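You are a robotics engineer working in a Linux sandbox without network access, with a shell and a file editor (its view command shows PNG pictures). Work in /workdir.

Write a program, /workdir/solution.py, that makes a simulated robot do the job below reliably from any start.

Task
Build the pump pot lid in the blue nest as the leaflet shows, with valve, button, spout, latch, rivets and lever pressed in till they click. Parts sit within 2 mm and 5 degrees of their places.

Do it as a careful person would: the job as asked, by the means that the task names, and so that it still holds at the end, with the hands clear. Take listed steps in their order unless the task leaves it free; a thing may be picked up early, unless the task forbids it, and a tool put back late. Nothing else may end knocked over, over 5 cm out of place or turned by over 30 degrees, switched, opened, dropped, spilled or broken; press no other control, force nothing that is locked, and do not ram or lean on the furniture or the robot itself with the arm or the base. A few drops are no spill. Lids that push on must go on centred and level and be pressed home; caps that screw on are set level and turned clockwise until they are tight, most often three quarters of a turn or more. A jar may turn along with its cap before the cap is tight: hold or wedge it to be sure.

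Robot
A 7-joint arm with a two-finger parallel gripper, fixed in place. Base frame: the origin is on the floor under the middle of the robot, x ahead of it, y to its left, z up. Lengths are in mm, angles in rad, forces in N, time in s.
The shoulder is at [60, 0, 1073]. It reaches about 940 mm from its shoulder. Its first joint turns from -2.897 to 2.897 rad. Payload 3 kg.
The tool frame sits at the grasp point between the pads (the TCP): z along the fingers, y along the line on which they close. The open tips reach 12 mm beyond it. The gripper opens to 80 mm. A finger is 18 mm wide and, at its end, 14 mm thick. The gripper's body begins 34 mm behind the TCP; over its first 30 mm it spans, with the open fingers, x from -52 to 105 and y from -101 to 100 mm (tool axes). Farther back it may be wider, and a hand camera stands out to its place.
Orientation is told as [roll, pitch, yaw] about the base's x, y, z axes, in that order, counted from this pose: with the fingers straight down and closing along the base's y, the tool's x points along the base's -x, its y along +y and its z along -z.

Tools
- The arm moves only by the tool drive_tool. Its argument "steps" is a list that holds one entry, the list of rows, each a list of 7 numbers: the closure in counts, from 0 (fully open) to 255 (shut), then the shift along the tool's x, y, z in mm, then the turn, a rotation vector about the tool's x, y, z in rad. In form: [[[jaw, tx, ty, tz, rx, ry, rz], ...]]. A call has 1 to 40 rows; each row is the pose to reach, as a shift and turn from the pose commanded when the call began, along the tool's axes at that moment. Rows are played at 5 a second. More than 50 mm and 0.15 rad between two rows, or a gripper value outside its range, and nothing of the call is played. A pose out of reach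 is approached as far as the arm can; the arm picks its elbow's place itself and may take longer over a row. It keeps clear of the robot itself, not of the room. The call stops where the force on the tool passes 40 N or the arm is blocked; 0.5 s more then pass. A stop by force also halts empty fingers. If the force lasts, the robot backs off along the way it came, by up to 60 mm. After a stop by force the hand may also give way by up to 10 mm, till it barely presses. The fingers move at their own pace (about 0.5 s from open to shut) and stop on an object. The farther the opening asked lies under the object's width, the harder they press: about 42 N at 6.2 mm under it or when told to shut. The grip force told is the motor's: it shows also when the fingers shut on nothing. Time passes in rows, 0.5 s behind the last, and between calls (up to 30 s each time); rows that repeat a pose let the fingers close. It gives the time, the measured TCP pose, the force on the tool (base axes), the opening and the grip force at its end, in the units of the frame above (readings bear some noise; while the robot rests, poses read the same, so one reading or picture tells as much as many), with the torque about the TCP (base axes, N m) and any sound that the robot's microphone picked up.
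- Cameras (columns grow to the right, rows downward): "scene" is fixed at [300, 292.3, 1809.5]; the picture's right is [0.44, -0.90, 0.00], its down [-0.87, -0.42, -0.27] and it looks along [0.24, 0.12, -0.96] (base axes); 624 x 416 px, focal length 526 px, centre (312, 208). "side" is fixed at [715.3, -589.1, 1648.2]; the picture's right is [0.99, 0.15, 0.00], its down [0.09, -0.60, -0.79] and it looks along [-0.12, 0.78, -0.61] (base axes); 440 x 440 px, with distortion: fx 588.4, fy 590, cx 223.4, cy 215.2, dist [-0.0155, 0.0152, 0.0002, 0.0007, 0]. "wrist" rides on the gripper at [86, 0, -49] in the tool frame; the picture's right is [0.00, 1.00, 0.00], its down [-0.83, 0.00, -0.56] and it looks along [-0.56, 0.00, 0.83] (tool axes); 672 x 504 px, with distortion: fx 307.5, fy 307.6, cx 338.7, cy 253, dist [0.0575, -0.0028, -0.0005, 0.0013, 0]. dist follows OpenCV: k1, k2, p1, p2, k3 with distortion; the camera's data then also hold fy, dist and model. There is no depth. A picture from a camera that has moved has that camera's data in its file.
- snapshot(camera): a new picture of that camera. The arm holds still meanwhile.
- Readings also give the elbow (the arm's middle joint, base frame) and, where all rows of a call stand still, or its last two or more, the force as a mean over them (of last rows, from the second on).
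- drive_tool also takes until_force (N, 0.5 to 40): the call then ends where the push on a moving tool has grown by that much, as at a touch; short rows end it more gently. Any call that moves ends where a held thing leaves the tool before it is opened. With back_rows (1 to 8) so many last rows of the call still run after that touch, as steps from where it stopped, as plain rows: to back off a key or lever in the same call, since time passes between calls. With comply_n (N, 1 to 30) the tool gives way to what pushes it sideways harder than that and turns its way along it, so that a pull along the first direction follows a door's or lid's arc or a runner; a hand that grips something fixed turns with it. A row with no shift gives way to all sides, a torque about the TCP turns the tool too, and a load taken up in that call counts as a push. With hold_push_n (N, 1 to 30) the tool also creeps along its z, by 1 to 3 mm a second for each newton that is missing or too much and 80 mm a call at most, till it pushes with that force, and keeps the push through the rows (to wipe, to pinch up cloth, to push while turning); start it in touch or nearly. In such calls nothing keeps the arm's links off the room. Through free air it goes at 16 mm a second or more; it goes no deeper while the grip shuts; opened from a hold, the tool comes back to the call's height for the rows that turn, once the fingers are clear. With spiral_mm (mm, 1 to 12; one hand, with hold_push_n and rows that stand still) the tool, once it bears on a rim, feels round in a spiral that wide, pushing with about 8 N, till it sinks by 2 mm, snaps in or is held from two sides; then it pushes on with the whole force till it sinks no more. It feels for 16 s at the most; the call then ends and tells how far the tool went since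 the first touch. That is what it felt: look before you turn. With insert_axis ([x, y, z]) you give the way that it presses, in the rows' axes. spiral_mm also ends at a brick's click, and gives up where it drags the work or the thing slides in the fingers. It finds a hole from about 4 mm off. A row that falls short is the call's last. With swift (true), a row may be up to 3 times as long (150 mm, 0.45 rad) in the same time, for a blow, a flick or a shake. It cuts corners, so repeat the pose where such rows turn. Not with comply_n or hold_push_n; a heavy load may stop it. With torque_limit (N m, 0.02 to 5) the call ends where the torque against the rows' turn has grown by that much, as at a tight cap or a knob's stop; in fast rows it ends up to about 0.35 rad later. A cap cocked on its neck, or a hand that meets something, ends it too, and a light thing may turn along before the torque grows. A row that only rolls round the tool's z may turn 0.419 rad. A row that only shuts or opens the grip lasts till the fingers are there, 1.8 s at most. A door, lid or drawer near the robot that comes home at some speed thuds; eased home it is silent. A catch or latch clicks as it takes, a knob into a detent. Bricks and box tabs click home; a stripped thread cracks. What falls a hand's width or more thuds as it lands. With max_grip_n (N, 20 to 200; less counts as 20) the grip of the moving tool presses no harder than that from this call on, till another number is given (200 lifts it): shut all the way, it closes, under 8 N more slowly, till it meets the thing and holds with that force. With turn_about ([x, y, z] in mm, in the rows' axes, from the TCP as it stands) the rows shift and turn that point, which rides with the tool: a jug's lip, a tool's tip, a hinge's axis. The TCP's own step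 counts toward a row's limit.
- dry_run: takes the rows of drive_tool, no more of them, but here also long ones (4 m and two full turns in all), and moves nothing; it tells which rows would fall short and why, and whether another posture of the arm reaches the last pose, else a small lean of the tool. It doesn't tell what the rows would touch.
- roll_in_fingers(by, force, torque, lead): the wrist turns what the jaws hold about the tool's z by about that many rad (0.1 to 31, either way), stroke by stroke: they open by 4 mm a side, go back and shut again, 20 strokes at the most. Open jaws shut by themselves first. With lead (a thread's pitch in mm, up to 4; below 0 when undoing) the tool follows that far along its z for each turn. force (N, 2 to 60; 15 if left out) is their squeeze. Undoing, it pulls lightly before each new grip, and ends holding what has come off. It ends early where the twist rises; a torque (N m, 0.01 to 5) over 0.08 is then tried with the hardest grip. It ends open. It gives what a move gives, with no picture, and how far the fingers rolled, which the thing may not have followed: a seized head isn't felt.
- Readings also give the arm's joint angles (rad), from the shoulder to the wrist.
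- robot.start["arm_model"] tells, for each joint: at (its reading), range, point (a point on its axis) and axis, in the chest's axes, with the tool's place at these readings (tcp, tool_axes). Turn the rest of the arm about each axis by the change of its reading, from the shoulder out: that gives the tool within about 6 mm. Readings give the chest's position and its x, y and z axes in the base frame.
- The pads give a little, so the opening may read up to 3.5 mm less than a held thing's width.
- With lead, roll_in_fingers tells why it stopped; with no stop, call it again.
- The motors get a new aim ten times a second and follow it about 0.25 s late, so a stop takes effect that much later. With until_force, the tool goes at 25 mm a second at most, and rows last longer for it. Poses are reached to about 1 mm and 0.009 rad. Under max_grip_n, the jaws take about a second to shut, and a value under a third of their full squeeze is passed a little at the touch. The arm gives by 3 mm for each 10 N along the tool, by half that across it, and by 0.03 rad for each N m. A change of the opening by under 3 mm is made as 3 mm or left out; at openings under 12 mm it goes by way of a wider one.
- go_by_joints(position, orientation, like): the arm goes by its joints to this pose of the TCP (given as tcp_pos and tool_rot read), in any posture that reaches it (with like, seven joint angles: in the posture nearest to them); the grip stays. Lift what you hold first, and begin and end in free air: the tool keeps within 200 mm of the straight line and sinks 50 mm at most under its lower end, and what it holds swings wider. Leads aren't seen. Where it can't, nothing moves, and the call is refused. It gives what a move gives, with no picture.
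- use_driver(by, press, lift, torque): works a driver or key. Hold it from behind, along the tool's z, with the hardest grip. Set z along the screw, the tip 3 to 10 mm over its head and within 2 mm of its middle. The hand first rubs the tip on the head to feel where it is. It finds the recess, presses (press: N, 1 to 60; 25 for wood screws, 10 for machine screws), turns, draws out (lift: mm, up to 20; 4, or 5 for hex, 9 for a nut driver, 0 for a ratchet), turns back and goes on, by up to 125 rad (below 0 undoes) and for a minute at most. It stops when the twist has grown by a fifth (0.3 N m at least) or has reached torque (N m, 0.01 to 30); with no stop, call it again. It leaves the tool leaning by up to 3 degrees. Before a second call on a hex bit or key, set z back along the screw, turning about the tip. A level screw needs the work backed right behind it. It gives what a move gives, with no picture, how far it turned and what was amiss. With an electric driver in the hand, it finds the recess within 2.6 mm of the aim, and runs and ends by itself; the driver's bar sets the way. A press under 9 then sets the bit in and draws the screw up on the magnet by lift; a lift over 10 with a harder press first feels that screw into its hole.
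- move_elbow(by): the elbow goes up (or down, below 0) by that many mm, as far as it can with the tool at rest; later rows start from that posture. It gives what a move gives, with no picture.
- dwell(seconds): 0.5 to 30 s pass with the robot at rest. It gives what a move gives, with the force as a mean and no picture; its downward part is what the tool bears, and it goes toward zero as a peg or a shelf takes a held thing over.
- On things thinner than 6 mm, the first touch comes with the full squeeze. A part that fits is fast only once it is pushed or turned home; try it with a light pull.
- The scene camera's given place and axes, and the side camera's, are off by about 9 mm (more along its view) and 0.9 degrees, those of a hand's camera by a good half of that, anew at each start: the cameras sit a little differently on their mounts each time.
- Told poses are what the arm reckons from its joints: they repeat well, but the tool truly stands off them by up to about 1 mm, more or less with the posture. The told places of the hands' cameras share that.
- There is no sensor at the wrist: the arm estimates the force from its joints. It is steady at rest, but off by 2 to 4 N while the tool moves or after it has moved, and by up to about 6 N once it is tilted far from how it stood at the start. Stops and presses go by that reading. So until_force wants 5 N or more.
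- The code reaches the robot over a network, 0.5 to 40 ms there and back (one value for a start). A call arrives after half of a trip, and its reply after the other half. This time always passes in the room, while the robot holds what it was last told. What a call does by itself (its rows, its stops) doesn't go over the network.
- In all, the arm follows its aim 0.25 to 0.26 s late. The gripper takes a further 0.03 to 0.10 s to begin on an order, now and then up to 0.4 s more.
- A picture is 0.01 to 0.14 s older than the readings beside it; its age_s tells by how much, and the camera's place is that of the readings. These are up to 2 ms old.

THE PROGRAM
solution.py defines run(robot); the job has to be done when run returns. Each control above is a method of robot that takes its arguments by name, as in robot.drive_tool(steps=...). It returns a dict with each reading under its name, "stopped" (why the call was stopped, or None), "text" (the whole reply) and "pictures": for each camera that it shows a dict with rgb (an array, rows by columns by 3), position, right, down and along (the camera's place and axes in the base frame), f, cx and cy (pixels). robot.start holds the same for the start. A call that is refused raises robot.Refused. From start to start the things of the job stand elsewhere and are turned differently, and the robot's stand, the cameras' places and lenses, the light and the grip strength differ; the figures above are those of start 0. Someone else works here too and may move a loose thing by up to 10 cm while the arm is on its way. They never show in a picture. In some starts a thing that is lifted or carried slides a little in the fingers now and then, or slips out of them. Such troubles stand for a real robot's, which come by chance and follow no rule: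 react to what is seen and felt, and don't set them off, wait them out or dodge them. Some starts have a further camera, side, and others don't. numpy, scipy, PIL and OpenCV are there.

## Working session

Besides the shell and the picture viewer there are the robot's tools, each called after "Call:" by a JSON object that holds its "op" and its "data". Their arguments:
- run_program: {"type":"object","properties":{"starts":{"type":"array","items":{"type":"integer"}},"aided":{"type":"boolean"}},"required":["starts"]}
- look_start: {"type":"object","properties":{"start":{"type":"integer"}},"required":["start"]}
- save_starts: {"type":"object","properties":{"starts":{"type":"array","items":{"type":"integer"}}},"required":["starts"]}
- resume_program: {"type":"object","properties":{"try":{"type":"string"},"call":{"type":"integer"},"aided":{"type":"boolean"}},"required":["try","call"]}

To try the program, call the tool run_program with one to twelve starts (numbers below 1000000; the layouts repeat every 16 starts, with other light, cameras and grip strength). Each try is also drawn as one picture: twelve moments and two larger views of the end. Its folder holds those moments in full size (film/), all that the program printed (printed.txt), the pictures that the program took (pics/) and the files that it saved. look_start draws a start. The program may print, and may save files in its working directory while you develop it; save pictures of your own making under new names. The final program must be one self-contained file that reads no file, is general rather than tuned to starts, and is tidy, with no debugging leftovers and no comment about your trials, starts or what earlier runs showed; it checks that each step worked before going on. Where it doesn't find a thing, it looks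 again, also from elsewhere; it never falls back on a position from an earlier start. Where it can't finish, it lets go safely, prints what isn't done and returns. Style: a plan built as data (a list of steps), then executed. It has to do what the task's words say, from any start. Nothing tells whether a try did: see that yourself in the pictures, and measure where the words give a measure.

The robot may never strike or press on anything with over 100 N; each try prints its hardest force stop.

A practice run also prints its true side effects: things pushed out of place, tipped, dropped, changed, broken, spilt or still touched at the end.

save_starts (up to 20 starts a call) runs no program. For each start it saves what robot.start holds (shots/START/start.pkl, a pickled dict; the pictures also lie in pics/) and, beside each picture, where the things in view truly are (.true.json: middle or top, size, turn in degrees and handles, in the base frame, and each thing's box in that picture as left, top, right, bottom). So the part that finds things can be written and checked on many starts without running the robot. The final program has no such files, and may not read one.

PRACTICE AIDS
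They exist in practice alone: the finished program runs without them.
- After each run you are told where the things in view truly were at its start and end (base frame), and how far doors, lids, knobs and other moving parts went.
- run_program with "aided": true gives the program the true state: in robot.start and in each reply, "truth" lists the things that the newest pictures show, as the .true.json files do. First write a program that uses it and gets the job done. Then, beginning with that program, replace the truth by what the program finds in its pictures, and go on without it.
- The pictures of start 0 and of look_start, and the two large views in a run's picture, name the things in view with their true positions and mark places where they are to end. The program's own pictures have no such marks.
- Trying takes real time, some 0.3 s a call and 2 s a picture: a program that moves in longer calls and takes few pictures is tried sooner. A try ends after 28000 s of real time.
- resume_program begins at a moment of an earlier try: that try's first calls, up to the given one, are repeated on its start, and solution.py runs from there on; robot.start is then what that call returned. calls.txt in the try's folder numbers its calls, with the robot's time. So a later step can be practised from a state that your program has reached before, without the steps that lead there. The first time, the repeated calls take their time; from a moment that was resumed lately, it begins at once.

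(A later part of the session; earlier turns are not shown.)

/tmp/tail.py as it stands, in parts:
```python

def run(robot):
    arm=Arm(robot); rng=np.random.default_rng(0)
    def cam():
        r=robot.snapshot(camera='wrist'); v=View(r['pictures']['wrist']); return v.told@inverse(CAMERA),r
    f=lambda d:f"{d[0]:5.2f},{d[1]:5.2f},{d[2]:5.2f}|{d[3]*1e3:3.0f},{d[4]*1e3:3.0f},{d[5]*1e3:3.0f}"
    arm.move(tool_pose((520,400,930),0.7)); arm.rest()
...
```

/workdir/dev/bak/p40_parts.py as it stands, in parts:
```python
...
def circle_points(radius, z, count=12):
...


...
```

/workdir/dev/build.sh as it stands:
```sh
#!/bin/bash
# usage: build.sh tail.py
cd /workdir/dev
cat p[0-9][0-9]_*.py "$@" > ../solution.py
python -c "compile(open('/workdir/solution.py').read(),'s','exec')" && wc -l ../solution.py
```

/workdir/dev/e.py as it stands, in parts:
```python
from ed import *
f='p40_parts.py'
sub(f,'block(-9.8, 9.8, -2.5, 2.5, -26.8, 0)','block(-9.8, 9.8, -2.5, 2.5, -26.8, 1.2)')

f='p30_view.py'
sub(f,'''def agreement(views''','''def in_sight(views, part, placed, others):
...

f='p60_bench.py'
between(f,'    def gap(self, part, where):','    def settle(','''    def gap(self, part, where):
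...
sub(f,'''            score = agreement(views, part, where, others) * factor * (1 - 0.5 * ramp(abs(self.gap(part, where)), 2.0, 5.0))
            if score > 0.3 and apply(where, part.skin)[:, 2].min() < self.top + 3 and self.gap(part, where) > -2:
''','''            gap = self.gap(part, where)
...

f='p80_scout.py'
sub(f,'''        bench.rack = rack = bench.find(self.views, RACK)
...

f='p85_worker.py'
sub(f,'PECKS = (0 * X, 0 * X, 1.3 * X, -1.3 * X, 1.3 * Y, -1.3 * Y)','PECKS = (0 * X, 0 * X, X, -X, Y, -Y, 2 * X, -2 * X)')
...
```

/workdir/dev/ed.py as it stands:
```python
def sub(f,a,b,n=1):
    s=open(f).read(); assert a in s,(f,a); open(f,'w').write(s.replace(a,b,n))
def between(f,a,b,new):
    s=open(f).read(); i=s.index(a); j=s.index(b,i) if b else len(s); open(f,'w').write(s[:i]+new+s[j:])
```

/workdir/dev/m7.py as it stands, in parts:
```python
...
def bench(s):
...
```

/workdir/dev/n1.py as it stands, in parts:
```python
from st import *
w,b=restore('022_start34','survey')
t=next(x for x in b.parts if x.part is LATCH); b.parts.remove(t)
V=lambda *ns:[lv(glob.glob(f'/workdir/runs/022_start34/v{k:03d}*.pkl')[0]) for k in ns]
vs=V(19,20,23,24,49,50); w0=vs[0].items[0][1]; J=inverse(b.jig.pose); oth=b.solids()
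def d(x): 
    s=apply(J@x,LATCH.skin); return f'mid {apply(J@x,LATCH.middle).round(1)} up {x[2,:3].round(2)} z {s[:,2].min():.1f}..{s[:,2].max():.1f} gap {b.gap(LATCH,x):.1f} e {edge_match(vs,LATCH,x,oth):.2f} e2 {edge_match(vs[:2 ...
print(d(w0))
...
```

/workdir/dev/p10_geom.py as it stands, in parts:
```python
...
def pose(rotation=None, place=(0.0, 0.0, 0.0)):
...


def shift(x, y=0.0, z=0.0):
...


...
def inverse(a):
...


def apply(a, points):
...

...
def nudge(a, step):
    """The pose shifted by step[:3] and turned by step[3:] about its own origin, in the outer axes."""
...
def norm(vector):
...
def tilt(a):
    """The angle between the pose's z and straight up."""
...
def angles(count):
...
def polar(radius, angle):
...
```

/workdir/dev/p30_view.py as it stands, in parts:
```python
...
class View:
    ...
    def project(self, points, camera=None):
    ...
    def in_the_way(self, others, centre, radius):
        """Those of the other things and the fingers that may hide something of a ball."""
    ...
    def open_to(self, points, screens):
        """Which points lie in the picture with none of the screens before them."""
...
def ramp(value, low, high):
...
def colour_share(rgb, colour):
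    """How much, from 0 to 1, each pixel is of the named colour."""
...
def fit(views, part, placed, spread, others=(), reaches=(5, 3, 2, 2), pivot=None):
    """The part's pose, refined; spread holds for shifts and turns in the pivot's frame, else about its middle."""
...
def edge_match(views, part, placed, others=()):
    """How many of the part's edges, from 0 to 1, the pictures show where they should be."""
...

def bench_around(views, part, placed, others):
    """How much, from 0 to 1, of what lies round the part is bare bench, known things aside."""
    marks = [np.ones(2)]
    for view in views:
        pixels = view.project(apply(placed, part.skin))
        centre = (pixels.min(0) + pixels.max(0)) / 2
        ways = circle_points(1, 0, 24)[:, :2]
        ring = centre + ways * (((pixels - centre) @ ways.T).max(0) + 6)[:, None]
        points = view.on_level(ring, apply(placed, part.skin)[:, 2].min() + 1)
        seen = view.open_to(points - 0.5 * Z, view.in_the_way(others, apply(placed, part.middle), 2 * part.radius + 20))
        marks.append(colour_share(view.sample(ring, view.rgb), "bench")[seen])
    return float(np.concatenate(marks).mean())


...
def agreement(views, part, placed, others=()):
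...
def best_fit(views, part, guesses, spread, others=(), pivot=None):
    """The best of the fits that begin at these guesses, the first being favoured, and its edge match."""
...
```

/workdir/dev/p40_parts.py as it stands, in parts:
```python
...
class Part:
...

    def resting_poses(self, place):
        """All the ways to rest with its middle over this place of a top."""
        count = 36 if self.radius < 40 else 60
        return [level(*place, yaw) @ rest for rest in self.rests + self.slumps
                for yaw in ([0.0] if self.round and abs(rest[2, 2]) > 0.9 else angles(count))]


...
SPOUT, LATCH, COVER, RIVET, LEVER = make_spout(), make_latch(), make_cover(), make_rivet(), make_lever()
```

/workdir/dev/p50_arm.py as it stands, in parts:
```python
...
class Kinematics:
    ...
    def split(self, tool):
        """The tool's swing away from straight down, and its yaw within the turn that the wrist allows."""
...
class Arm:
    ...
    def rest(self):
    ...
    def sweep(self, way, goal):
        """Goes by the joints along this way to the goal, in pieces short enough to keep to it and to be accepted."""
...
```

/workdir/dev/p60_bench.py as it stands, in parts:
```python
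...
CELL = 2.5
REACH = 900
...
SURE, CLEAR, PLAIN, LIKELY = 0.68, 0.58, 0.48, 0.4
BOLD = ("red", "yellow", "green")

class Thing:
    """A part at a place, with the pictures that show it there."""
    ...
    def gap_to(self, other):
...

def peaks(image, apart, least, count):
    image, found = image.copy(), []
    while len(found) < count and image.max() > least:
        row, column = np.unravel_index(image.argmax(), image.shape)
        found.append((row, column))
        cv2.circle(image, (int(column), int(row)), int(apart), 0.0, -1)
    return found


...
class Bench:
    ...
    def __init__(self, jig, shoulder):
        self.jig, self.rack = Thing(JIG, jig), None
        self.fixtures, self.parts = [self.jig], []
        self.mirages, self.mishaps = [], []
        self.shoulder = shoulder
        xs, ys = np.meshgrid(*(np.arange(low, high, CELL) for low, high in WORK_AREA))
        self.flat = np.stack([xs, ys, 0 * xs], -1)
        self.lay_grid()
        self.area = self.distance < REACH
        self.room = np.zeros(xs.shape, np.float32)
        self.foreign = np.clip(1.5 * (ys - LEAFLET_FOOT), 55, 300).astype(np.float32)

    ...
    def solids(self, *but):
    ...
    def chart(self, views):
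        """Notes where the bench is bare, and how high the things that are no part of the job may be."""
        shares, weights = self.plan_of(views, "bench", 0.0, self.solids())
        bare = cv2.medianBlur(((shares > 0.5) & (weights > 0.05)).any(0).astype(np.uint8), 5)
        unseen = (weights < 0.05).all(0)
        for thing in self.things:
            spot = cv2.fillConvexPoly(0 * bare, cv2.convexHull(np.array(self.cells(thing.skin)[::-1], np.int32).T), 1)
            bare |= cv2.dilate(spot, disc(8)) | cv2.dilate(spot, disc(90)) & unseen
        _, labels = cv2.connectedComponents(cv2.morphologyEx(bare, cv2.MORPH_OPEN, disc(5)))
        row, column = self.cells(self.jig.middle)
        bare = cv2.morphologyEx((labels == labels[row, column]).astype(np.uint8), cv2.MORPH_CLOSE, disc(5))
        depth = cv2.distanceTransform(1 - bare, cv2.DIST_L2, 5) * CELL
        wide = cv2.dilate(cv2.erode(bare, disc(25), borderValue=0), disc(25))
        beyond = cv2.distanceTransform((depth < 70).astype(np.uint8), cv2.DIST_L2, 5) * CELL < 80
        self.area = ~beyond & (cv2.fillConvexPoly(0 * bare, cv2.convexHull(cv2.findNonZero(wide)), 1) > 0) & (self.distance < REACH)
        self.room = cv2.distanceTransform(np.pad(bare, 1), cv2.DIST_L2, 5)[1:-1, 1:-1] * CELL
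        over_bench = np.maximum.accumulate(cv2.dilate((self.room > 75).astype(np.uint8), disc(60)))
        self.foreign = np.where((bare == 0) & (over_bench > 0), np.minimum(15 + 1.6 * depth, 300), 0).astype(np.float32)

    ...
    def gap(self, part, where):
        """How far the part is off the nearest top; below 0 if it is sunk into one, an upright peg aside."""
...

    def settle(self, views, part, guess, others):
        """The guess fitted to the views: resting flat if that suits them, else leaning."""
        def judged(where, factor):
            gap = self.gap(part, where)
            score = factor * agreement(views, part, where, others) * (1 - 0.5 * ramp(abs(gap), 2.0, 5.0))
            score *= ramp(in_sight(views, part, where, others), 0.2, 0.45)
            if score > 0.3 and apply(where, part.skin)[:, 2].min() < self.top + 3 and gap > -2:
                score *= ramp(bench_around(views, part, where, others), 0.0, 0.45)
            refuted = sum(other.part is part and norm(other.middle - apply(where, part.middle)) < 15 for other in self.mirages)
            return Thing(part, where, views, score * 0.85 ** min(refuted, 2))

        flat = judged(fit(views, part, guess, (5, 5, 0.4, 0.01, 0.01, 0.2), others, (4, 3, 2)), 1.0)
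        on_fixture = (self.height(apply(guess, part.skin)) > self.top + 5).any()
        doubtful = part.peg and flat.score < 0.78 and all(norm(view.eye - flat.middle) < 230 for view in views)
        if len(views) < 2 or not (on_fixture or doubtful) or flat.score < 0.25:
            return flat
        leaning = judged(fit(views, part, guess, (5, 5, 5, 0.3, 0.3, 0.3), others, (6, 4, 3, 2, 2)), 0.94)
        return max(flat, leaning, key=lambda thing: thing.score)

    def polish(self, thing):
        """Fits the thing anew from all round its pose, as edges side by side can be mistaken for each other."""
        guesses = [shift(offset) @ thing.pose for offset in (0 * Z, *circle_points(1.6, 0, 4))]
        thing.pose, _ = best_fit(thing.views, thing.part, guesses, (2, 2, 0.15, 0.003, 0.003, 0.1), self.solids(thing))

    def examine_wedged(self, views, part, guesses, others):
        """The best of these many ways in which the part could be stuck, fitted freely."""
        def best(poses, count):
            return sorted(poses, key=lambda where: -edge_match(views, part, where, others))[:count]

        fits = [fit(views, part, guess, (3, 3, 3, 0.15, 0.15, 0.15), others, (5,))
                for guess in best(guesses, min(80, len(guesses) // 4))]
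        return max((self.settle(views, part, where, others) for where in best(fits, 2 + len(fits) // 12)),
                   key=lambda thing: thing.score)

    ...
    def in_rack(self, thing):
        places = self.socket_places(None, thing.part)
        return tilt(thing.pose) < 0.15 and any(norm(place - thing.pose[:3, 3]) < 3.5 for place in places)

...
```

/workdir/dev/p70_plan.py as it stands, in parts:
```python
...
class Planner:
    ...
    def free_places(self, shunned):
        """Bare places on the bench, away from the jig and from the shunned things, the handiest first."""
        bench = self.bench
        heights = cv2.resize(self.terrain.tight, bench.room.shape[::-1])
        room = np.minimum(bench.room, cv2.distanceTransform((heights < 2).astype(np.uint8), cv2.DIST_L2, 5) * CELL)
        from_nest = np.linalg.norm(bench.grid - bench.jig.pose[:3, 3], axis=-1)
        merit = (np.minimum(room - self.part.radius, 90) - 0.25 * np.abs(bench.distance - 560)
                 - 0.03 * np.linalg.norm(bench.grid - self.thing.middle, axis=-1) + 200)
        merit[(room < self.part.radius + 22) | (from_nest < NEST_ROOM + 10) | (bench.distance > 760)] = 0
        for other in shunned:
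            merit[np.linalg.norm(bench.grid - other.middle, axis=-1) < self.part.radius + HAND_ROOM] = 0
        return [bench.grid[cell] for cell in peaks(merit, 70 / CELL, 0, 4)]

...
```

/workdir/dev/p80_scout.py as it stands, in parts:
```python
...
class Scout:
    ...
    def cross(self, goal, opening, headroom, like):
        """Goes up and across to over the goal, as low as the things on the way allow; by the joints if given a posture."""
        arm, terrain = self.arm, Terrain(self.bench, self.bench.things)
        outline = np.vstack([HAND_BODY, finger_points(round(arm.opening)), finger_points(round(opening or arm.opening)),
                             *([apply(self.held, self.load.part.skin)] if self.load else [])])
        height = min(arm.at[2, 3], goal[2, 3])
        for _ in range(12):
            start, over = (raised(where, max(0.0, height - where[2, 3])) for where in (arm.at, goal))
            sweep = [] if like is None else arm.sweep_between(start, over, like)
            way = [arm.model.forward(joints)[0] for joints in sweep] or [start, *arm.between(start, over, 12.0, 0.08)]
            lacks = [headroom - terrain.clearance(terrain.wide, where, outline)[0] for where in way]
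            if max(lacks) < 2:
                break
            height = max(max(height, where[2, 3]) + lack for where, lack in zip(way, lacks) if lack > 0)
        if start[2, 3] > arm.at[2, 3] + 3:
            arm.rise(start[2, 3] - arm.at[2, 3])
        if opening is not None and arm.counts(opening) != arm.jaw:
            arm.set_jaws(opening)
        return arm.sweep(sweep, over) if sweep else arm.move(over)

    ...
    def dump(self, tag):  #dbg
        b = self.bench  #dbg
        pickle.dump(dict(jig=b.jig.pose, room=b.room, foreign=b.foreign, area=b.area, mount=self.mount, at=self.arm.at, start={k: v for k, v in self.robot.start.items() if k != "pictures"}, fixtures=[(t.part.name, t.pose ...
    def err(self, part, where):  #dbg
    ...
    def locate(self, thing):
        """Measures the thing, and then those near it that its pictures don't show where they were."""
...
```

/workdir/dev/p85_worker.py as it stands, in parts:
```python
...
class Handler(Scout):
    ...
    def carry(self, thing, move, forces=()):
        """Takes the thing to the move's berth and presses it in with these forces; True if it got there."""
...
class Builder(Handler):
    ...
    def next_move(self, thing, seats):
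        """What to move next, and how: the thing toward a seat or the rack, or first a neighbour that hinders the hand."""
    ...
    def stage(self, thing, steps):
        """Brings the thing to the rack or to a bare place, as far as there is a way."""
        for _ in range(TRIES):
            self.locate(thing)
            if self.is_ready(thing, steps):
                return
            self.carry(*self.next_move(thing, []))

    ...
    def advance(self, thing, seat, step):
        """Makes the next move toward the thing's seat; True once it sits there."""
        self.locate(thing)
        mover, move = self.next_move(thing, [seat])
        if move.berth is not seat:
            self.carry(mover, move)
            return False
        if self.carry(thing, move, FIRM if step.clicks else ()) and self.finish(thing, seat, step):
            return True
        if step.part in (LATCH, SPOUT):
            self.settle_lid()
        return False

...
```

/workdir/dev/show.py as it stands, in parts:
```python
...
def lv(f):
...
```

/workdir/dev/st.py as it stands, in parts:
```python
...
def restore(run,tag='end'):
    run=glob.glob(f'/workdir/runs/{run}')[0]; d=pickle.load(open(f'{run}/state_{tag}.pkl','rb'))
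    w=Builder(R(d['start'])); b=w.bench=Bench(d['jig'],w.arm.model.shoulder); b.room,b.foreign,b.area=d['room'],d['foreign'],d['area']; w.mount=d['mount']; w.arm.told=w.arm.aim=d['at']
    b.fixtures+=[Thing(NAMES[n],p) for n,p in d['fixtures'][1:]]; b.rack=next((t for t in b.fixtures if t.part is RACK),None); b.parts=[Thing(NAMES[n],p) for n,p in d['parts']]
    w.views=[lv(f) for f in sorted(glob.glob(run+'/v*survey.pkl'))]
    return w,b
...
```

```bash
cd /workdir/dev; export OMP_NUM_THREADS=1; python - <<'E'
from ed import *
f='p60_bench.py'
between(f,'''    def polish(self''','''    def examine_wedged''','''    def polish(self, thing):
        """Fits the thing anew from all round its pose, as edges side by side can be mistaken for each other."""
        part, others = thing.part, self.solids(thing)
        if not self.in_rack(thing) and not part.lies_flat(thing.pose):
            guesses = [nudge(thing.pose, np.r_[Z * lift, polar(lean, yaw)])
                       for lift in (-3, 0, 3, 5) for lean in (0.12, 0.25) for yaw in angles(8)]
            thing.pose = max(thing, self.examine_wedged(thing.views, part, guesses, others), key=lambda fit: fit.score).pose
        guesses = [shift(offset) @ thing.pose for offset in (0 * Z, *circle_points(1.6, 0, 4))]
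        thing.pose, _ = best_fit(thing.views, part, guesses, (2, 2, 0.15, 0.003, 0.003, 0.1), others)

''')
sub(f,'key=lambda fit: fit.score','key=lambda one: one.score')
sub(f,'return tilt(thing.pose) < 0.15 and any(norm(place - thing.pose[:3, 3]) < 3.5 for place in places)','return tilt(thing.pose) < 0.3 and any(norm(place - thing.pose[:3, 3]) < 4.5 for place in places)')
sub(f,'''        self.room = np.zeros(xs.shape, np.float32)
''','''        self.room, self.inland = np.zeros((2, *xs.shape), np.float32)
''')
sub(f,'''        self.area = ~beyond & (cv2.fillConvexPoly(0 * bare, cv2.convexHull(cv2.findNonZero(wide)), 1) > 0) & (self.distance < REACH)
        self.room = cv2.distanceTransform(np.pad(bare, 1), cv2.DIST_L2, 5)[1:-1, 1:-1] * CELL
''','''        whole = cv2.fillConvexPoly(0 * bare, cv2.convexHull(cv2.findNonZero(wide)), 1)
        self.area = ~beyond & (whole > 0) & (self.distance < REACH)
        self.room, self.inland = (depth_in(np.pad(mask, 1))[1:-1, 1:-1] for mask in (bare, whole))
''')
sub(f,'depth = cv2.distanceTransform(1 - bare, cv2.DIST_L2, 5) * CELL','depth = depth_in(bare == 0)')
sub(f,'beyond = cv2.distanceTransform((depth < 70).astype(np.uint8), cv2.DIST_L2, 5) * CELL < 80','beyond = depth_in(depth < 70) < 80')
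sub(f,'''def peaks(''','''def depth_in(mask):
    """How far each cell is from the nearest one outside the mask."""
    return cv2.distanceTransform(mask.astype(np.uint8), cv2.DIST_L2, 5) * CELL


def peaks(''')
sub(f,'"""Notes where the bench is bare, and how high','"""Notes where the bench is bare, where its edges are, and how high')
f='p70_plan.py'
sub(f,'cv2.distanceTransform((heights < 2).astype(np.uint8), cv2.DIST_L2, 5) * CELL)','depth_in(heights < 2))')
sub(f,'''        merit = (np.minimum(room - self.part.radius, 90) - 0.25 * np.abs(bench.distance - 560)
                 - 0.03 * np.linalg.norm(bench.grid - self.thing.middle, axis=-1) + 200)''','''        merit = (np.minimum(room - self.part.radius, 90) + np.minimum(bench.inland, 140) - 0.25 * np.abs(bench.distance - 560)
                 - 0.03 * np.linalg.norm(bench.grid - self.thing.middle, axis=-1) + 200)''')
sub(f,'"""Bare places on the bench, away from the jig and from the shunned things, the handiest first."""','"""Bare places, away from the bench\'s edges, the jig and the shunned things; the handiest first."""')
sub('p40_parts.py','''    def resting_poses(''','''    def lies_flat(self, where):
        ups = np.array([rest[2, :3] for rest in self.rests + self.slumps]) - where[2, :3]
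        return np.linalg.norm(ups[:, 2 * self.round:], axis=1).min() < 0.08

    def resting_poses(''')
f='p85_worker.py'
sub(f,'''        self.locate(thing)
        mover, move = self.next_move(thing, [seat])
''','''        for other in [other for other in self.bench.parts if other is not thing]:
            if other.gap_to(Thing(thing.part, seat.pose)) < 1.5:
                self.locate(other)
                self.carry(*self.next_move(other, []))
                return False
        self.locate(thing)
        mover, move = self.next_move(thing, [seat])
''')
sub(f,'"""Makes the next move toward the thing\'s seat; True once it sits there."""','"""Makes the next move toward the thing\'s seat, or clears that of a stray part; True once it sits there."""')
sub('p80_scout.py','return arm.sweep(sweep, over) if sweep else arm.move(over)','return arm.sweep(sweep, over) if sweep else arm.move(over, step=30.0 if self.load else 45.0)')
sub('p80_scout.py','room=b.room, foreign','room=b.room, inland=b.inland, foreign')
sub('st.py',"w.mount=d['mount']","b.inland=d.get('inland',b.room); w.mount=d['mount']")
E
./build.sh; cat > n2.py <<'E'
from st import *
w,b=restore('022_start34','survey'); b.chart(w.views)
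t=next(x for x in b.parts if x.part is LATCH); b.parts.remove(t)
V=lambda *ns:[lv(glob.glob(f'/workdir/runs/022_start34/v{k:03d}*.pkl')[0]) for k in ns]
J=inverse(b.jig.pose); oth=b.solids()
def d(x,vs): 
    s=apply(J@x,LATCH.skin); return f'mid {apply(J@x,LATCH.middle).round(1)} up {x[2,:3].round(2)} z {s[:,2].min():.1f}..{s[:,2].max():.1f} gap {b.gap(LATCH,x):.1f} e {edge_match(vs,LATCH,x,oth):.2f}'
for n in (19,23,49):
    vs=V(n,n+1); th=b.settle(vs,LATCH,vs[0].items[0][1],oth); print(th.score,d(th.pose,vs)); t0=time.time(); b.polish(th); print('  ',d(th.pose,vs),time.time()-t0)
    b.parts.append(th)
    try:
        m,mv=w.next_move(th,[]); print('  ',m.part.name,mv.cost,mv.hold.width,(mv.source@mv.tool)[2,:3].round(2),(J@mv.source@mv.tool)[:3,3].round(1),time.time()-t0)
    except Trouble as e: print(e)
    b.parts.remove(th)
E
python n2.py
```

```text
2192 ../solution.py
0.6600084313931148 mid [ 0.5 -0.9 14.5] up [ 0.09 -0.92  0.37] z 8.0..28.3 gap -0.6 e 0.66
   mid [ 0.6 -0.9 14.5] up [ 0.08 -0.92  0.38] z 8.0..28.3 gap -0.5 e 0.66 0.8774285316467285
there is no way to take the latch
0.6628243257364916 mid [ 0.6 -1.  14.4] up [ 0.07 -0.92  0.37] z 7.9..28.0 gap -0.6 e 0.66
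   mid [ 0.5 -1.  14.2] up [ 0.09 -0.92  0.37] z 7.7..28.0 gap -0.6 e 0.66 0.7763803005218506
there is no way to take the latch
0.7199681856963885 mid [ 0.6 -0.9 14.5] up [ 0.07 -0.92  0.39] z 7.8..28.3 gap -0.5 e 0.72
   mid [ 0.6 -0.9 14.5] up [ 0.08 -0.91  0.4 ] z 7.6..28.5 gap -0.5 e 0.72 0.7647407054901123
there is no way to take the latch
```

```bash
cd /workdir/dev; export OMP_NUM_THREADS=1; cat > n3.py <<'E'
exec(open('n2.py').read().split('for n in')[0])
for n in (19,23,49):
    vs=V(n,n+1); th=b.settle(vs,LATCH,vs[0].items[0][1],oth)
    guesses = [nudge(th.pose, np.r_[Z * lift, polar(lean, yaw)]) for lift in (-3, 0, 3, 5) for lean in (0.12, 0.25) for yaw in angles(8)]
    for reaches in ((5,),(3,2,2),(4,3,2,2)):
        t0=time.time(); fs=sorted([fit(vs,LATCH,g,(3,3,3,.15,.15,.15),oth,reaches) for g in guesses],key=lambda x:-edge_match(vs,LATCH,x,oth))
        print(n,reaches,f'{time.time()-t0:.1f}s'); [print('   ',d(x,vs)) for x in fs[:2]]
    s=b.settle(vs,LATCH,fs[0],oth); print('  settle',s.score,d(s.pose,vs))
E
python n3.py
```

```text
19 (5,) 0.8s
    mid [ 0.5 -0.9 14.6] up [ 0.09 -0.92  0.39] z 7.8..28.6 gap -0.5 e 0.67
    mid [ 0.5 -0.9 14.5] up [ 0.08 -0.92  0.38] z 8.0..28.2 gap -0.5 e 0.66
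19 (3, 2, 2) 1.5s
    mid [ 0.2 -0.5 18.3] up [ 0.08 -0.84  0.54] z 8.4..34.3 gap -0.1 e 0.68
    mid [ 0.3 -0.5 18.4] up [ 0.08 -0.84  0.54] z 8.5..34.3 gap -0.1 e 0.68
19 (4, 3, 2, 2) 2.0s
    mid [-0.  -0.4 18. ] up [ 0.09 -0.83  0.55] z 7.9..34.1 gap -0.3 e 0.69
    mid [ 0.1 -0.4 18.2] up [ 0.08 -0.84  0.54] z 8.2..34.2 gap -0.2 e 0.69
  settle 0.702193228019536 mid [-0.1 -0.1 18.9] up [ 0.07 -0.81  0.58] z 8.1..35.4 gap -0.2 e 0.75
23 (5,) 0.7s
    mid [ 0.5 -1.  14.4] up [ 0.07 -0.92  0.38] z 8.0..28.0 gap -0.6 e 0.66
    mid [ 0.4 -0.9 14.1] up [ 0.09 -0.92  0.37] z 7.5..27.8 gap -0.5 e 0.66
23 (3, 2, 2) 1.5s
    mid [ 0.  -0.5 17.9] up [ 0.07 -0.84  0.54] z 8.0..33.8 gap -0.3 e 0.70
    mid [ 0.1 -0.5 17.9] up [ 0.07 -0.84  0.54] z 8.0..33.8 gap -0.2 e 0.70
23 (4, 3, 2, 2) 1.9s
    mid [-0.1 -0.5 17.8] up [ 0.08 -0.83  0.55] z 7.7..33.8 gap -0.4 e 0.70
    mid [-0.1 -0.5 17.8] up [ 0.08 -0.83  0.55] z 7.7..33.8 gap -0.4 e 0.70
  settle 0.7024765987339782 mid [-0.3 -0.2 18.5] up [ 0.07 -0.81  0.58] z 7.7..34.9 gap -0.3 e 0.75
49 (5,) 0.8s
    mid [ 0.5 -0.9 14.5] up [ 0.08 -0.91  0.4 ] z 7.5..28.5 gap -0.5 e 0.72
    mid [ 0.7 -1.  14.7] up [ 0.07 -0.91  0.4 ] z 7.8..28.7 gap -0.6 e 0.71
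49 (3, 2, 2) 1.5s
    mid [ 0.6 -0.9 14.6] up [ 0.07 -0.92  0.4 ] z 7.7..28.5 gap -0.5 e 0.72
    mid [ 0.6 -0.9 14.5] up [ 0.07 -0.92  0.4 ] z 7.7..28.5 gap -0.5 e 0.72
49 (4, 3, 2, 2) 2.0s
    mid [ 0.6 -0.9 14.5] up [ 0.07 -0.92  0.4 ] z 7.7..28.5 gap -0.5 e 0.72
    mid [ 0.6 -0.9 14.5] up [ 0.07 -0.92  0.4 ] z 7.7..28.4 gap -0.5 e 0.72
  settle 0.7209468813899859 mid [ 0.6 -0.9 14.5] up [ 0.07 -0.92  0.4 ] z 7.7..28.4 gap -0.5 e 0.72
```

```bash
cd /workdir/dev; export OMP_NUM_THREADS=1; python - <<'E'
from ed import *
sub('p30_view.py','''def bench_around(''','''def outline_match(views, part, placed, others):
    """How well, from 0 to 1, the part covers just those pixels round it that have its colour."""
    points, middle, both, either = apply(placed, part.crust), apply(placed, part.middle), 0.0, 1.0
    for view in views:
        covered, near = np.zeros((2, *view.rgb.shape[:2]), np.uint8)
        pixels = view.project(points[view.open_to(points, view.in_the_way(others, middle, part.radius))])
        covered[tuple(np.rint(pixels).astype(int).T[::-1])] = 1
        covered = cv2.morphologyEx(covered, cv2.MORPH_CLOSE, np.ones((3, 3)))
        near = cv2.dilate(covered, np.ones((25, 25))) > 0
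        share = colour_share(view.rgb[near], part.paint[0][0])
        both, either = both + np.minimum(share, covered[near]).sum(), either + np.maximum(share, covered[near]).sum()
    return both / either


def bench_around(''')
E
cat > n3.py <<'E'
exec(open('n2.py').read().split('for n in')[0])
for ns in ((19,20),(23,24),(49,50),(19,20,49,50)):
    vs=V(*ns); th=b.settle(vs,LATCH,vs[0].items[0][1],oth)
    guesses = [th.pose]+[nudge(th.pose, np.r_[Z * lift, polar(lean, yaw)]) for lift in (-3, 0, 3, 5) for lean in (0.12, 0.25) for yaw in angles(8)]
    t0=time.time(); fs=[fit(vs,LATCH,g,(3,3,3,.15,.15,.15),oth,(4,3,2,2)) for g in guesses]
    sc=[(edge_match(vs,LATCH,x,oth),outline_match(vs,LATCH,x,oth)) for x in fs]; print(ns,time.time()-t0,'first',d(fs[0],vs),sc[0][1])
    for k in np.argsort([-e*o**2 for e,o in sc])[:3]: print('   ',d(fs[k],vs),round(sc[k][1],3))
E
python n3.py
```

```text
(19, 20) 3.2589049339294434 first mid [ 0.6 -0.9 14.6] up [ 0.08 -0.92  0.37] z 8.1..28.3 gap -0.5 e 0.66 0.8290343
    mid [-0.  -0.4 18. ] up [ 0.09 -0.83  0.55] z 7.9..34.1 gap -0.3 e 0.69 0.894
    mid [ 0.1 -0.4 18.2] up [ 0.08 -0.84  0.54] z 8.2..34.2 gap -0.2 e 0.69 0.891
    mid [ 0.1 -0.5 18.2] up [ 0.08 -0.84  0.54] z 8.3..34.2 gap -0.2 e 0.68 0.89
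(23, 24) 3.3697664737701416 first mid [ 0.5 -1.  14.3] up [ 0.09 -0.92  0.37] z 7.8..28.0 gap -0.6 e 0.66 0.83472353
    mid [-0.1 -0.5 17.8] up [ 0.08 -0.83  0.55] z 7.7..33.8 gap -0.4 e 0.70 0.901
    mid [-0.1 -0.5 17.8] up [ 0.08 -0.83  0.55] z 7.7..33.8 gap -0.4 e 0.70 0.9
    mid [-0.  -0.5 17.8] up [ 0.07 -0.84  0.55] z 7.8..33.8 gap -0.3 e 0.70 0.898
(49, 50) 3.1511266231536865 first mid [ 0.6 -0.9 14.5] up [ 0.07 -0.92  0.4 ] z 7.7..28.4 gap -0.5 e 0.72 0.8602041
    mid [ 0.2 -0.5 17.2] up [ 0.06 -0.85  0.52] z 8.0..32.6 gap -0.1 e 0.68 0.888
    mid [ 0.6 -0.9 14.5] up [ 0.07 -0.92  0.4 ] z 7.6..28.5 gap -0.5 e 0.72 0.862
    mid [ 0.6 -0.9 14.5] up [ 0.07 -0.92  0.4 ] z 7.7..28.5 gap -0.5 e 0.72 0.861
(19, 20, 49, 50) 7.178164005279541 first mid [ 0.6 -0.9 14.6] up [ 0.08 -0.92  0.39] z 7.9..28.4 gap -0.5 e 0.70 0.8444746
    mid [-0.1 -0.3 17.9] up [ 0.07 -0.83  0.56] z 7.7..34.1 gap -0.4 e 0.70 0.906
    mid [-0.  -0.4 18. ] up [ 0.07 -0.83  0.55] z 7.9..34.0 gap -0.3 e 0.69 0.902
    mid [ 0.  -0.4 17.9] up [ 0.07 -0.84  0.55] z 8.0..33.9 gap -0.2 e 0.68 0.899
```

```bash
cd /workdir/dev; export OMP_NUM_THREADS=1; python - <<'E'
from ed import *
f='p60_bench.py'
between(f,'''    def polish(self''','''    def examine_wedged''','''    def polish(self, thing):
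        """Fits the thing anew from all round its pose, as edges side by side can be mistaken for each other."""
        part, views, others = thing.part, thing.views, self.solids(thing)

        def merit(where):
            outline = outline_match(views, part, where, others) if part.paint[0][0] in BOLD else 1.0
            return edge_match(views, part, where, others) * outline ** 2 * self.support(part, where)

        if self.in_rack(thing) or part.lies_flat(thing.pose):
            guesses = [shift(offset) @ thing.pose for offset in (0 * Z, *circle_points(1.6, 0, 4))]
            thing.pose, _ = best_fit(views, part, guesses, (2, 2, 0.15, 0.003, 0.003, 0.1), others)
        else:
            guesses = [nudge(thing.pose, np.r_[Z * lift, polar(lean, yaw)])
                       for lift in (-3, 0, 3, 5) for lean in (0.12, 0.25) for yaw in angles(8)]
            thing.pose = max(thing.pose, *(fit(views, part, guess, ASKEW, others, (4, 3, 2, 2)) for guess in guesses), key=merit)

''')
sub(f,'fit(views, part, guess, (3, 3, 3, 0.15, 0.15, 0.15), others, (5,))','fit(views, part, guess, ASKEW, others, (5,))')
sub(f,'BOLD = (','ASKEW = (3, 3, 3, 0.15, 0.15, 0.15)\nBOLD = (')
sub(f,'''    def settle(self''','''    def support(self, part, where):
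        """1 if the part touches a top, down to a half if it floats or is sunk in."""
        return 1 - 0.5 * ramp(abs(self.gap(part, where)), 2.0, 5.0)

    def settle(self''')
sub(f,'''            gap = self.gap(part, where)
            score = factor * agreement(views, part, where, others) * (1 - 0.5 * ramp(abs(gap), 2.0, 5.0))
''','''            score = factor * agreement(views, part, where, others) * self.support(part, where)
''')
sub(f,'< self.top + 3 and gap > -2:','< self.top + 3 and self.gap(part, where) > -2:')
E
./build.sh; python n2.py
```

```text
2216 ../solution.py
0.6600084313931148 mid [ 0.5 -0.9 14.5] up [ 0.09 -0.92  0.37] z 8.0..28.3 gap -0.6 e 0.66
   mid [-0.  -0.4 18. ] up [ 0.09 -0.83  0.55] z 7.9..34.1 gap -0.3 e 0.69 3.706926107406616
   latch 9.487904901420649 24 [ 0.06  0.09 -0.99] [ 9.9 -4.1 40.5] 18.252657651901245
0.6628243257364916 mid [ 0.6 -1.  14.4] up [ 0.07 -0.92  0.37] z 7.9..28.0 gap -0.6 e 0.66
   mid [-0.1 -0.5 17.8] up [ 0.08 -0.83  0.55] z 7.7..33.8 gap -0.4 e 0.70 3.323948383331299
   latch 9.474343804763894 24 [ 0.06  0.08 -1.  ] [ 9.8 -4.3 40.2] 16.87956142425537
0.7199681856963885 mid [ 0.6 -0.9 14.5] up [ 0.07 -0.92  0.39] z 7.8..28.3 gap -0.5 e 0.72
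   mid [ 0.2 -0.5 17.2] up [ 0.06 -0.85  0.52] z 8.0..32.6 gap -0.1 e 0.68 3.2971558570861816
   latch 9.45029833880259 24 [ 0.02  0.06 -1.  ] [10.6 -5.1 39.3] 16.22050952911377
```

Call:
{"op": "run_program", "data": {"starts": [50,58,43,46,51,48], "aided": true}}

```text
start 50: the program ran to its end; ended at 1024 s after 647 calls; force stops 1, the hardest at 40 N; side effects: none; picture: runs/023_start50/film.png
truly, at the start (base frame, mm): black lid housing middle [376.0, 789.0, 779.0], turned 79.0 degrees; large steel spring middle [331.0, 533.0, 766.0], turned -112.0 degrees; white pump bellows middle [302.0, 635.0, 770.0], turned 33.0 degrees; blue lid cover middle [763.0, 396.0, 764.0], turned -29.0 degrees; green air valve middle [599.0, 352.0, 781.0], turned -45.0 degrees; grey pump button middle [684.0, 477.0, 764.0], turned 61.0 degrees; chrome spout middle [541.0, 435.0, 769.0], turned -75.0 degrees; red thumb latch middle [540.0, 528.0, 767.0], turned -166.0 degrees; white push rivet middle [775.0, 246.0, 756.0], turned -180.0 degrees; white push rivet middle [636.0, 381.0, 756.0], turned 6.0 degrees; white push rivet middle [357.0, 457.0, 756.0], turned 62.0 degrees; yellow lock lever middle [630.0, 320.0, 783.0], turned -45.0 degrees
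truly, at the end (base frame, mm): black lid housing middle [532.0, 518.0, 791.0], turned -46.0 degrees; large steel spring middle [542.0, 527.0, 796.0], turned -118.0 degrees; white pump bellows middle [542.0, 527.0, 800.0], turned 25.0 degrees; blue lid cover middle [542.0, 527.0, 827.0], turned -47.0 degrees; green air valve middle [542.0, 527.0, 792.0], turned -22.0 degrees; grey pump button middle [542.0, 527.0, 828.0], turned 175.0 degrees; chrome spout middle [489.0, 476.0, 794.0], turned -46.0 degrees; red thumb latch middle [587.0, 571.0, 809.0], turned -45.0 degrees; white push rivet middle [444.0, 634.0, 762.0], turned -50.0 degrees; white push rivet middle [627.0, 268.0, 778.0], turned -70.0 degrees; white push rivet middle [582.0, 537.0, 822.0], turned 44.0 degrees; yellow lock lever middle [630.0, 320.0, 783.0], turned -45.0 degrees
Trying again, as the rivet slipped out.
Trying again, as the housing slipped out.
Stopped, as there is no way to take the rivet. Not done: rivet, rivet, lever.

start 58: the program ran to its end; ended at 972 s after 746 calls; force stops 0; side effects: none; picture: runs/023_start58/film.png
truly, at the start (base frame, mm): black lid housing middle [352.0, 730.0, 779.0], turned 44.0 degrees; large steel spring middle [144.0, 706.0, 766.0], turned -78.0 degrees; white pump bellows middle [311.0, 608.0, 770.0], turned -117.0 degrees; blue lid cover middle [597.0, 480.0, 764.0], turned -58.0 degrees; green air valve middle [564.0, 388.0, 781.0], turned -45.0 degrees; grey pump button middle [604.0, 630.0, 764.0], turned 144.0 degrees; chrome spout middle [714.0, 377.0, 761.0], turned -54.0 degrees; red thumb latch middle [672.0, 562.0, 757.0], turned -91.0 degrees; white push rivet middle [455.0, 624.0, 756.0], turned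 -1.0 degrees; white push rivet middle [449.0, 336.0, 756.0], turned -171.0 degrees; white push rivet middle [679.0, 622.0, 756.0], turned -174.0 degrees; yellow lock lever middle [594.0, 356.0, 783.0], turned -45.0 degrees
truly, at the end (base frame, mm): black lid housing middle [496.0, 553.0, 791.0], turned -45.0 degrees; large steel spring middle [506.0, 562.0, 796.0], turned -104.0 degrees; white pump bellows middle [505.0, 563.0, 800.0], turned -122.0 degrees; blue lid cover middle [506.0, 563.0, 827.0], turned -45.0 degrees; green air valve middle [505.0, 562.0, 792.0], turned -68.0 degrees; grey pump button middle [505.0, 563.0, 828.0], turned 99.0 degrees; chrome spout middle [453.0, 510.0, 794.0], turned -45.0 degrees; red thumb latch middle [550.0, 607.0, 809.0], turned -45.0 degrees; white push rivet middle [546.0, 573.0, 822.0], turned -176.0 degrees; white push rivet middle [495.0, 522.0, 822.0], turned -164.0 degrees; white push rivet middle [476.0, 592.0, 822.0], turned -102.0 degrees; yellow lock lever middle [530.0, 528.0, 827.0], turned -45.0 degrees; leaflet middle [731.0, 784.0, 883.0], turned -42.0 degrees
The lid is built.

start 43: the program ran to its end; ended at 951 s after 703 calls; force stops 0; side effects: none; picture: runs/023_start43/film.png
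truly, at the start (base frame, mm): black lid housing middle [153.0, 774.0, 779.0], turned -15.0 degrees; large steel spring middle [368.0, 737.0, 766.0], turned -105.0 degrees; white pump bellows middle [278.0, 630.0, 770.0], turned -28.0 degrees; blue lid cover middle [693.0, 404.0, 764.0], turned -73.0 degrees; green air valve middle [493.0, 388.0, 781.0], turned -45.0 degrees; grey pump button middle [311.0, 458.0, 764.0], turned 105.0 degrees; chrome spout middle [543.0, 442.0, 761.0], turned 76.0 degrees; red thumb latch middle [549.0, 553.0, 757.0], turned -3.0 degrees; white push rivet middle [593.0, 362.0, 756.0], turned 98.0 degrees; white push rivet middle [450.0, 270.0, 756.0], turned -88.0 degrees; white push rivet middle [507.0, 517.0, 756.0], turned -171.0 degrees; yellow lock lever middle [524.0, 356.0, 783.0], turned -45.0 degrees
truly, at the end (base frame, mm): black lid housing middle [425.0, 553.0, 791.0], turned -45.0 degrees; large steel spring middle [434.0, 563.0, 796.0], turned -130.0 degrees; white pump bellows middle [435.0, 563.0, 800.0], turned -33.0 degrees; blue lid cover middle [435.0, 563.0, 827.0], turned -45.0 degrees; green air valve middle [434.0, 563.0, 792.0], turned -65.0 degrees; grey pump button middle [435.0, 563.0, 828.0], turned 121.0 degrees; chrome spout middle [382.0, 511.0, 794.0], turned -45.0 degrees; red thumb latch middle [479.0, 607.0, 809.0], turned -45.0 degrees; white push rivet middle [405.0, 593.0, 822.0], turned -96.0 degrees; white push rivet middle [475.0, 574.0, 822.0], turned -82.0 degrees; white push rivet middle [424.0, 522.0, 822.0], turned -57.0 degrees; yellow lock lever middle [459.0, 527.0, 827.0], turned -45.0 degrees; leaflet middle [673.0, 776.0, 883.0], turned -39.0 degrees
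Trying again, as the rivet isn't where it was.
The lid is built.

start 46: the program ran to its end; ended at 1011 s after 761 calls; force stops 0; side effects: none; picture: runs/023_start46/film.png
truly, at the start (base frame, mm): black lid housing middle [206.0, 796.0, 779.0], turned -167.0 degrees; large steel spring middle [399.0, 436.0, 766.0], turned 35.0 degrees; white pump bellows middle [532.0, 733.0, 770.0], turned -115.0 degrees; blue lid cover middle [783.0, 481.0, 764.0], turned -43.0 degrees; green air valve middle [529.0, 423.0, 781.0], turned -45.0 degrees; grey pump button middle [369.0, 720.0, 764.0], turned -2.0 degrees; chrome spout middle [672.0, 345.0, 761.0], turned -106.0 degrees; red thumb latch middle [601.0, 573.0, 757.0], turned -87.0 degrees; white push rivet middle [639.0, 395.0, 756.0], turned 75.0 degrees; white push rivet middle [413.0, 599.0, 764.0], turned -127.0 degrees; white push rivet middle [608.0, 667.0, 756.0], turned -143.0 degrees; yellow lock lever middle [559.0, 391.0, 783.0], turned -45.0 degrees
truly, at the end (base frame, mm): black lid housing middle [461.0, 588.0, 791.0], turned -46.0 degrees; large steel spring middle [471.0, 597.0, 796.0], turned 30.0 degrees; white pump bellows middle [471.0, 598.0, 800.0], turned 160.0 degrees; blue lid cover middle [470.0, 597.0, 827.0], turned -45.0 degrees; green air valve middle [471.0, 597.0, 792.0], turned -78.0 degrees; grey pump button middle [471.0, 598.0, 828.0], turned 71.0 degrees; chrome spout middle [418.0, 546.0, 794.0], turned -45.0 degrees; red thumb latch middle [515.0, 641.0, 809.0], turned -46.0 degrees; white push rivet middle [459.0, 557.0, 822.0], turned -46.0 degrees; white push rivet middle [441.0, 627.0, 822.0], turned -14.0 degrees; white push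 rivet middle [511.0, 608.0, 822.0], turned -118.0 degrees; yellow lock lever middle [495.0, 562.0, 827.0], turned -44.0 degrees; leaflet middle [687.0, 814.0, 883.0], turned -48.0 degrees
The lid is built.

start 51: the program ran to its end; ended at 926 s after 696 calls; force stops 0; side effects: none; picture: runs/023_start51/film.png
truly, at the start (base frame, mm): black lid housing middle [166.0, 661.0, 779.0], turned -127.0 degrees; large steel spring middle [360.0, 322.0, 766.0], turned 113.0 degrees; white pump bellows middle [402.0, 591.0, 770.0], turned 76.0 degrees; blue lid cover middle [737.0, 249.0, 764.0], turned -54.0 degrees; green air valve middle [529.0, 281.0, 781.0], turned -45.0 degrees; grey pump button middle [438.0, 680.0, 764.0], turned 51.0 degrees; chrome spout middle [683.0, 369.0, 761.0], turned 41.0 degrees; red thumb latch middle [485.0, 321.0, 757.0], turned 99.0 degrees; white push rivet middle [426.0, 257.0, 756.0], turned -27.0 degrees; white push rivet middle [562.0, 313.0, 756.0], turned -57.0 degrees; white push rivet middle [417.0, 349.0, 756.0], turned 110.0 degrees; yellow lock lever middle [559.0, 249.0, 783.0], turned -45.0 degrees
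truly, at the end (base frame, mm): black lid housing middle [460.0, 447.0, 791.0], turned -45.0 degrees; large steel spring middle [471.0, 456.0, 796.0], turned 114.0 degrees; white pump bellows middle [469.0, 456.0, 800.0], turned 113.0 degrees; blue lid cover middle [470.0, 457.0, 827.0], turned -45.0 degrees; green air valve middle [470.0, 457.0, 792.0], turned -23.0 degrees; grey pump button middle [469.0, 456.0, 828.0], turned 148.0 degrees; chrome spout middle [418.0, 404.0, 794.0], turned -45.0 degrees; red thumb latch middle [514.0, 501.0, 809.0], turned -45.0 degrees; white push rivet middle [510.0, 468.0, 822.0], turned -117.0 degrees; white push rivet middle [440.0, 486.0, 822.0], turned 157.0 degrees; white push rivet middle [459.0, 416.0, 822.0], turned -24.0 degrees; yellow lock lever middle [495.0, 422.0, 827.0], turned -44.0 degrees; leaflet middle [723.0, 679.0, 883.0], turned -46.0 degrees
Trying again, as the spring slipped out.
The lid is built.

start 48: the program ran to its end; ended at 607 s after 439 calls; force stops 5, the hardest at 75 N; side effects: none; picture: runs/023_start48/film.png
truly, at the start (base frame, mm): black lid housing middle [327.0, 730.0, 779.0], turned 166.0 degrees; large steel spring middle [359.0, 443.0, 766.0], turned 1.0 degrees; white pump bellows middle [409.0, 328.0, 770.0], turned -140.0 degrees; blue lid cover middle [718.0, 425.0, 764.0], turned -154.0 degrees; green air valve middle [600.0, 282.0, 781.0], turned -45.0 degrees; grey pump button middle [491.0, 241.0, 764.0], turned -140.0 degrees; chrome spout middle [552.0, 319.0, 761.0], turned -25.0 degrees; red thumb latch middle [763.0, 143.0, 757.0], turned -166.0 degrees; white push rivet middle [469.0, 563.0, 756.0], turned 108.0 degrees;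 white push rivet middle [640.0, 121.0, 756.0], turned 111.0 degrees; white push rivet middle [655.0, 303.0, 756.0], turned 32.0 degrees; yellow lock lever middle [630.0, 250.0, 783.0], turned -45.0 degrees
truly, at the end (base frame, mm): black lid housing middle [531.0, 447.0, 791.0], turned -45.0 degrees; large steel spring middle [542.0, 456.0, 796.0], turned 15.0 degrees; white pump bellows middle [541.0, 456.0, 800.0], turned -144.0 degrees; blue lid cover middle [718.0, 425.0, 764.0], turned -154.0 degrees; green air valve middle [541.0, 456.0, 792.0], turned 7.0 degrees; grey pump button middle [541.0, 456.0, 828.0], turned -141.0 degrees; chrome spout middle [552.0, 319.0, 761.0], turned -25.0 degrees; red thumb latch middle [586.0, 500.0, 809.0], turned -45.0 degrees; white push rivet middle [571.0, 254.0, 778.0], turned -149.0 degrees; white push rivet middle [628.0, 197.0, 778.0], turned -115.0 degrees; white push rivet middle [600.0, 225.0, 778.0], turned -141.0 degrees; yellow lock lever middle [630.0, 250.0, 783.0], turned -45.0 degrees; white plug middle [96.0, 836.0, 757.0], turned -136.0 degrees; blue plug middle [64.0, 804.0, 757.0], turned -136.0 degrees; marker pen middle [434.0, 944.0, 759.0], turned -25.0 degrees; yellow plug middle [32.0, 772.0, 757.0], turned -136.0 degrees
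Stopped, as the hand was held up on its way. Not done: spout, cover, rivet, rivet, rivet, lever.
```

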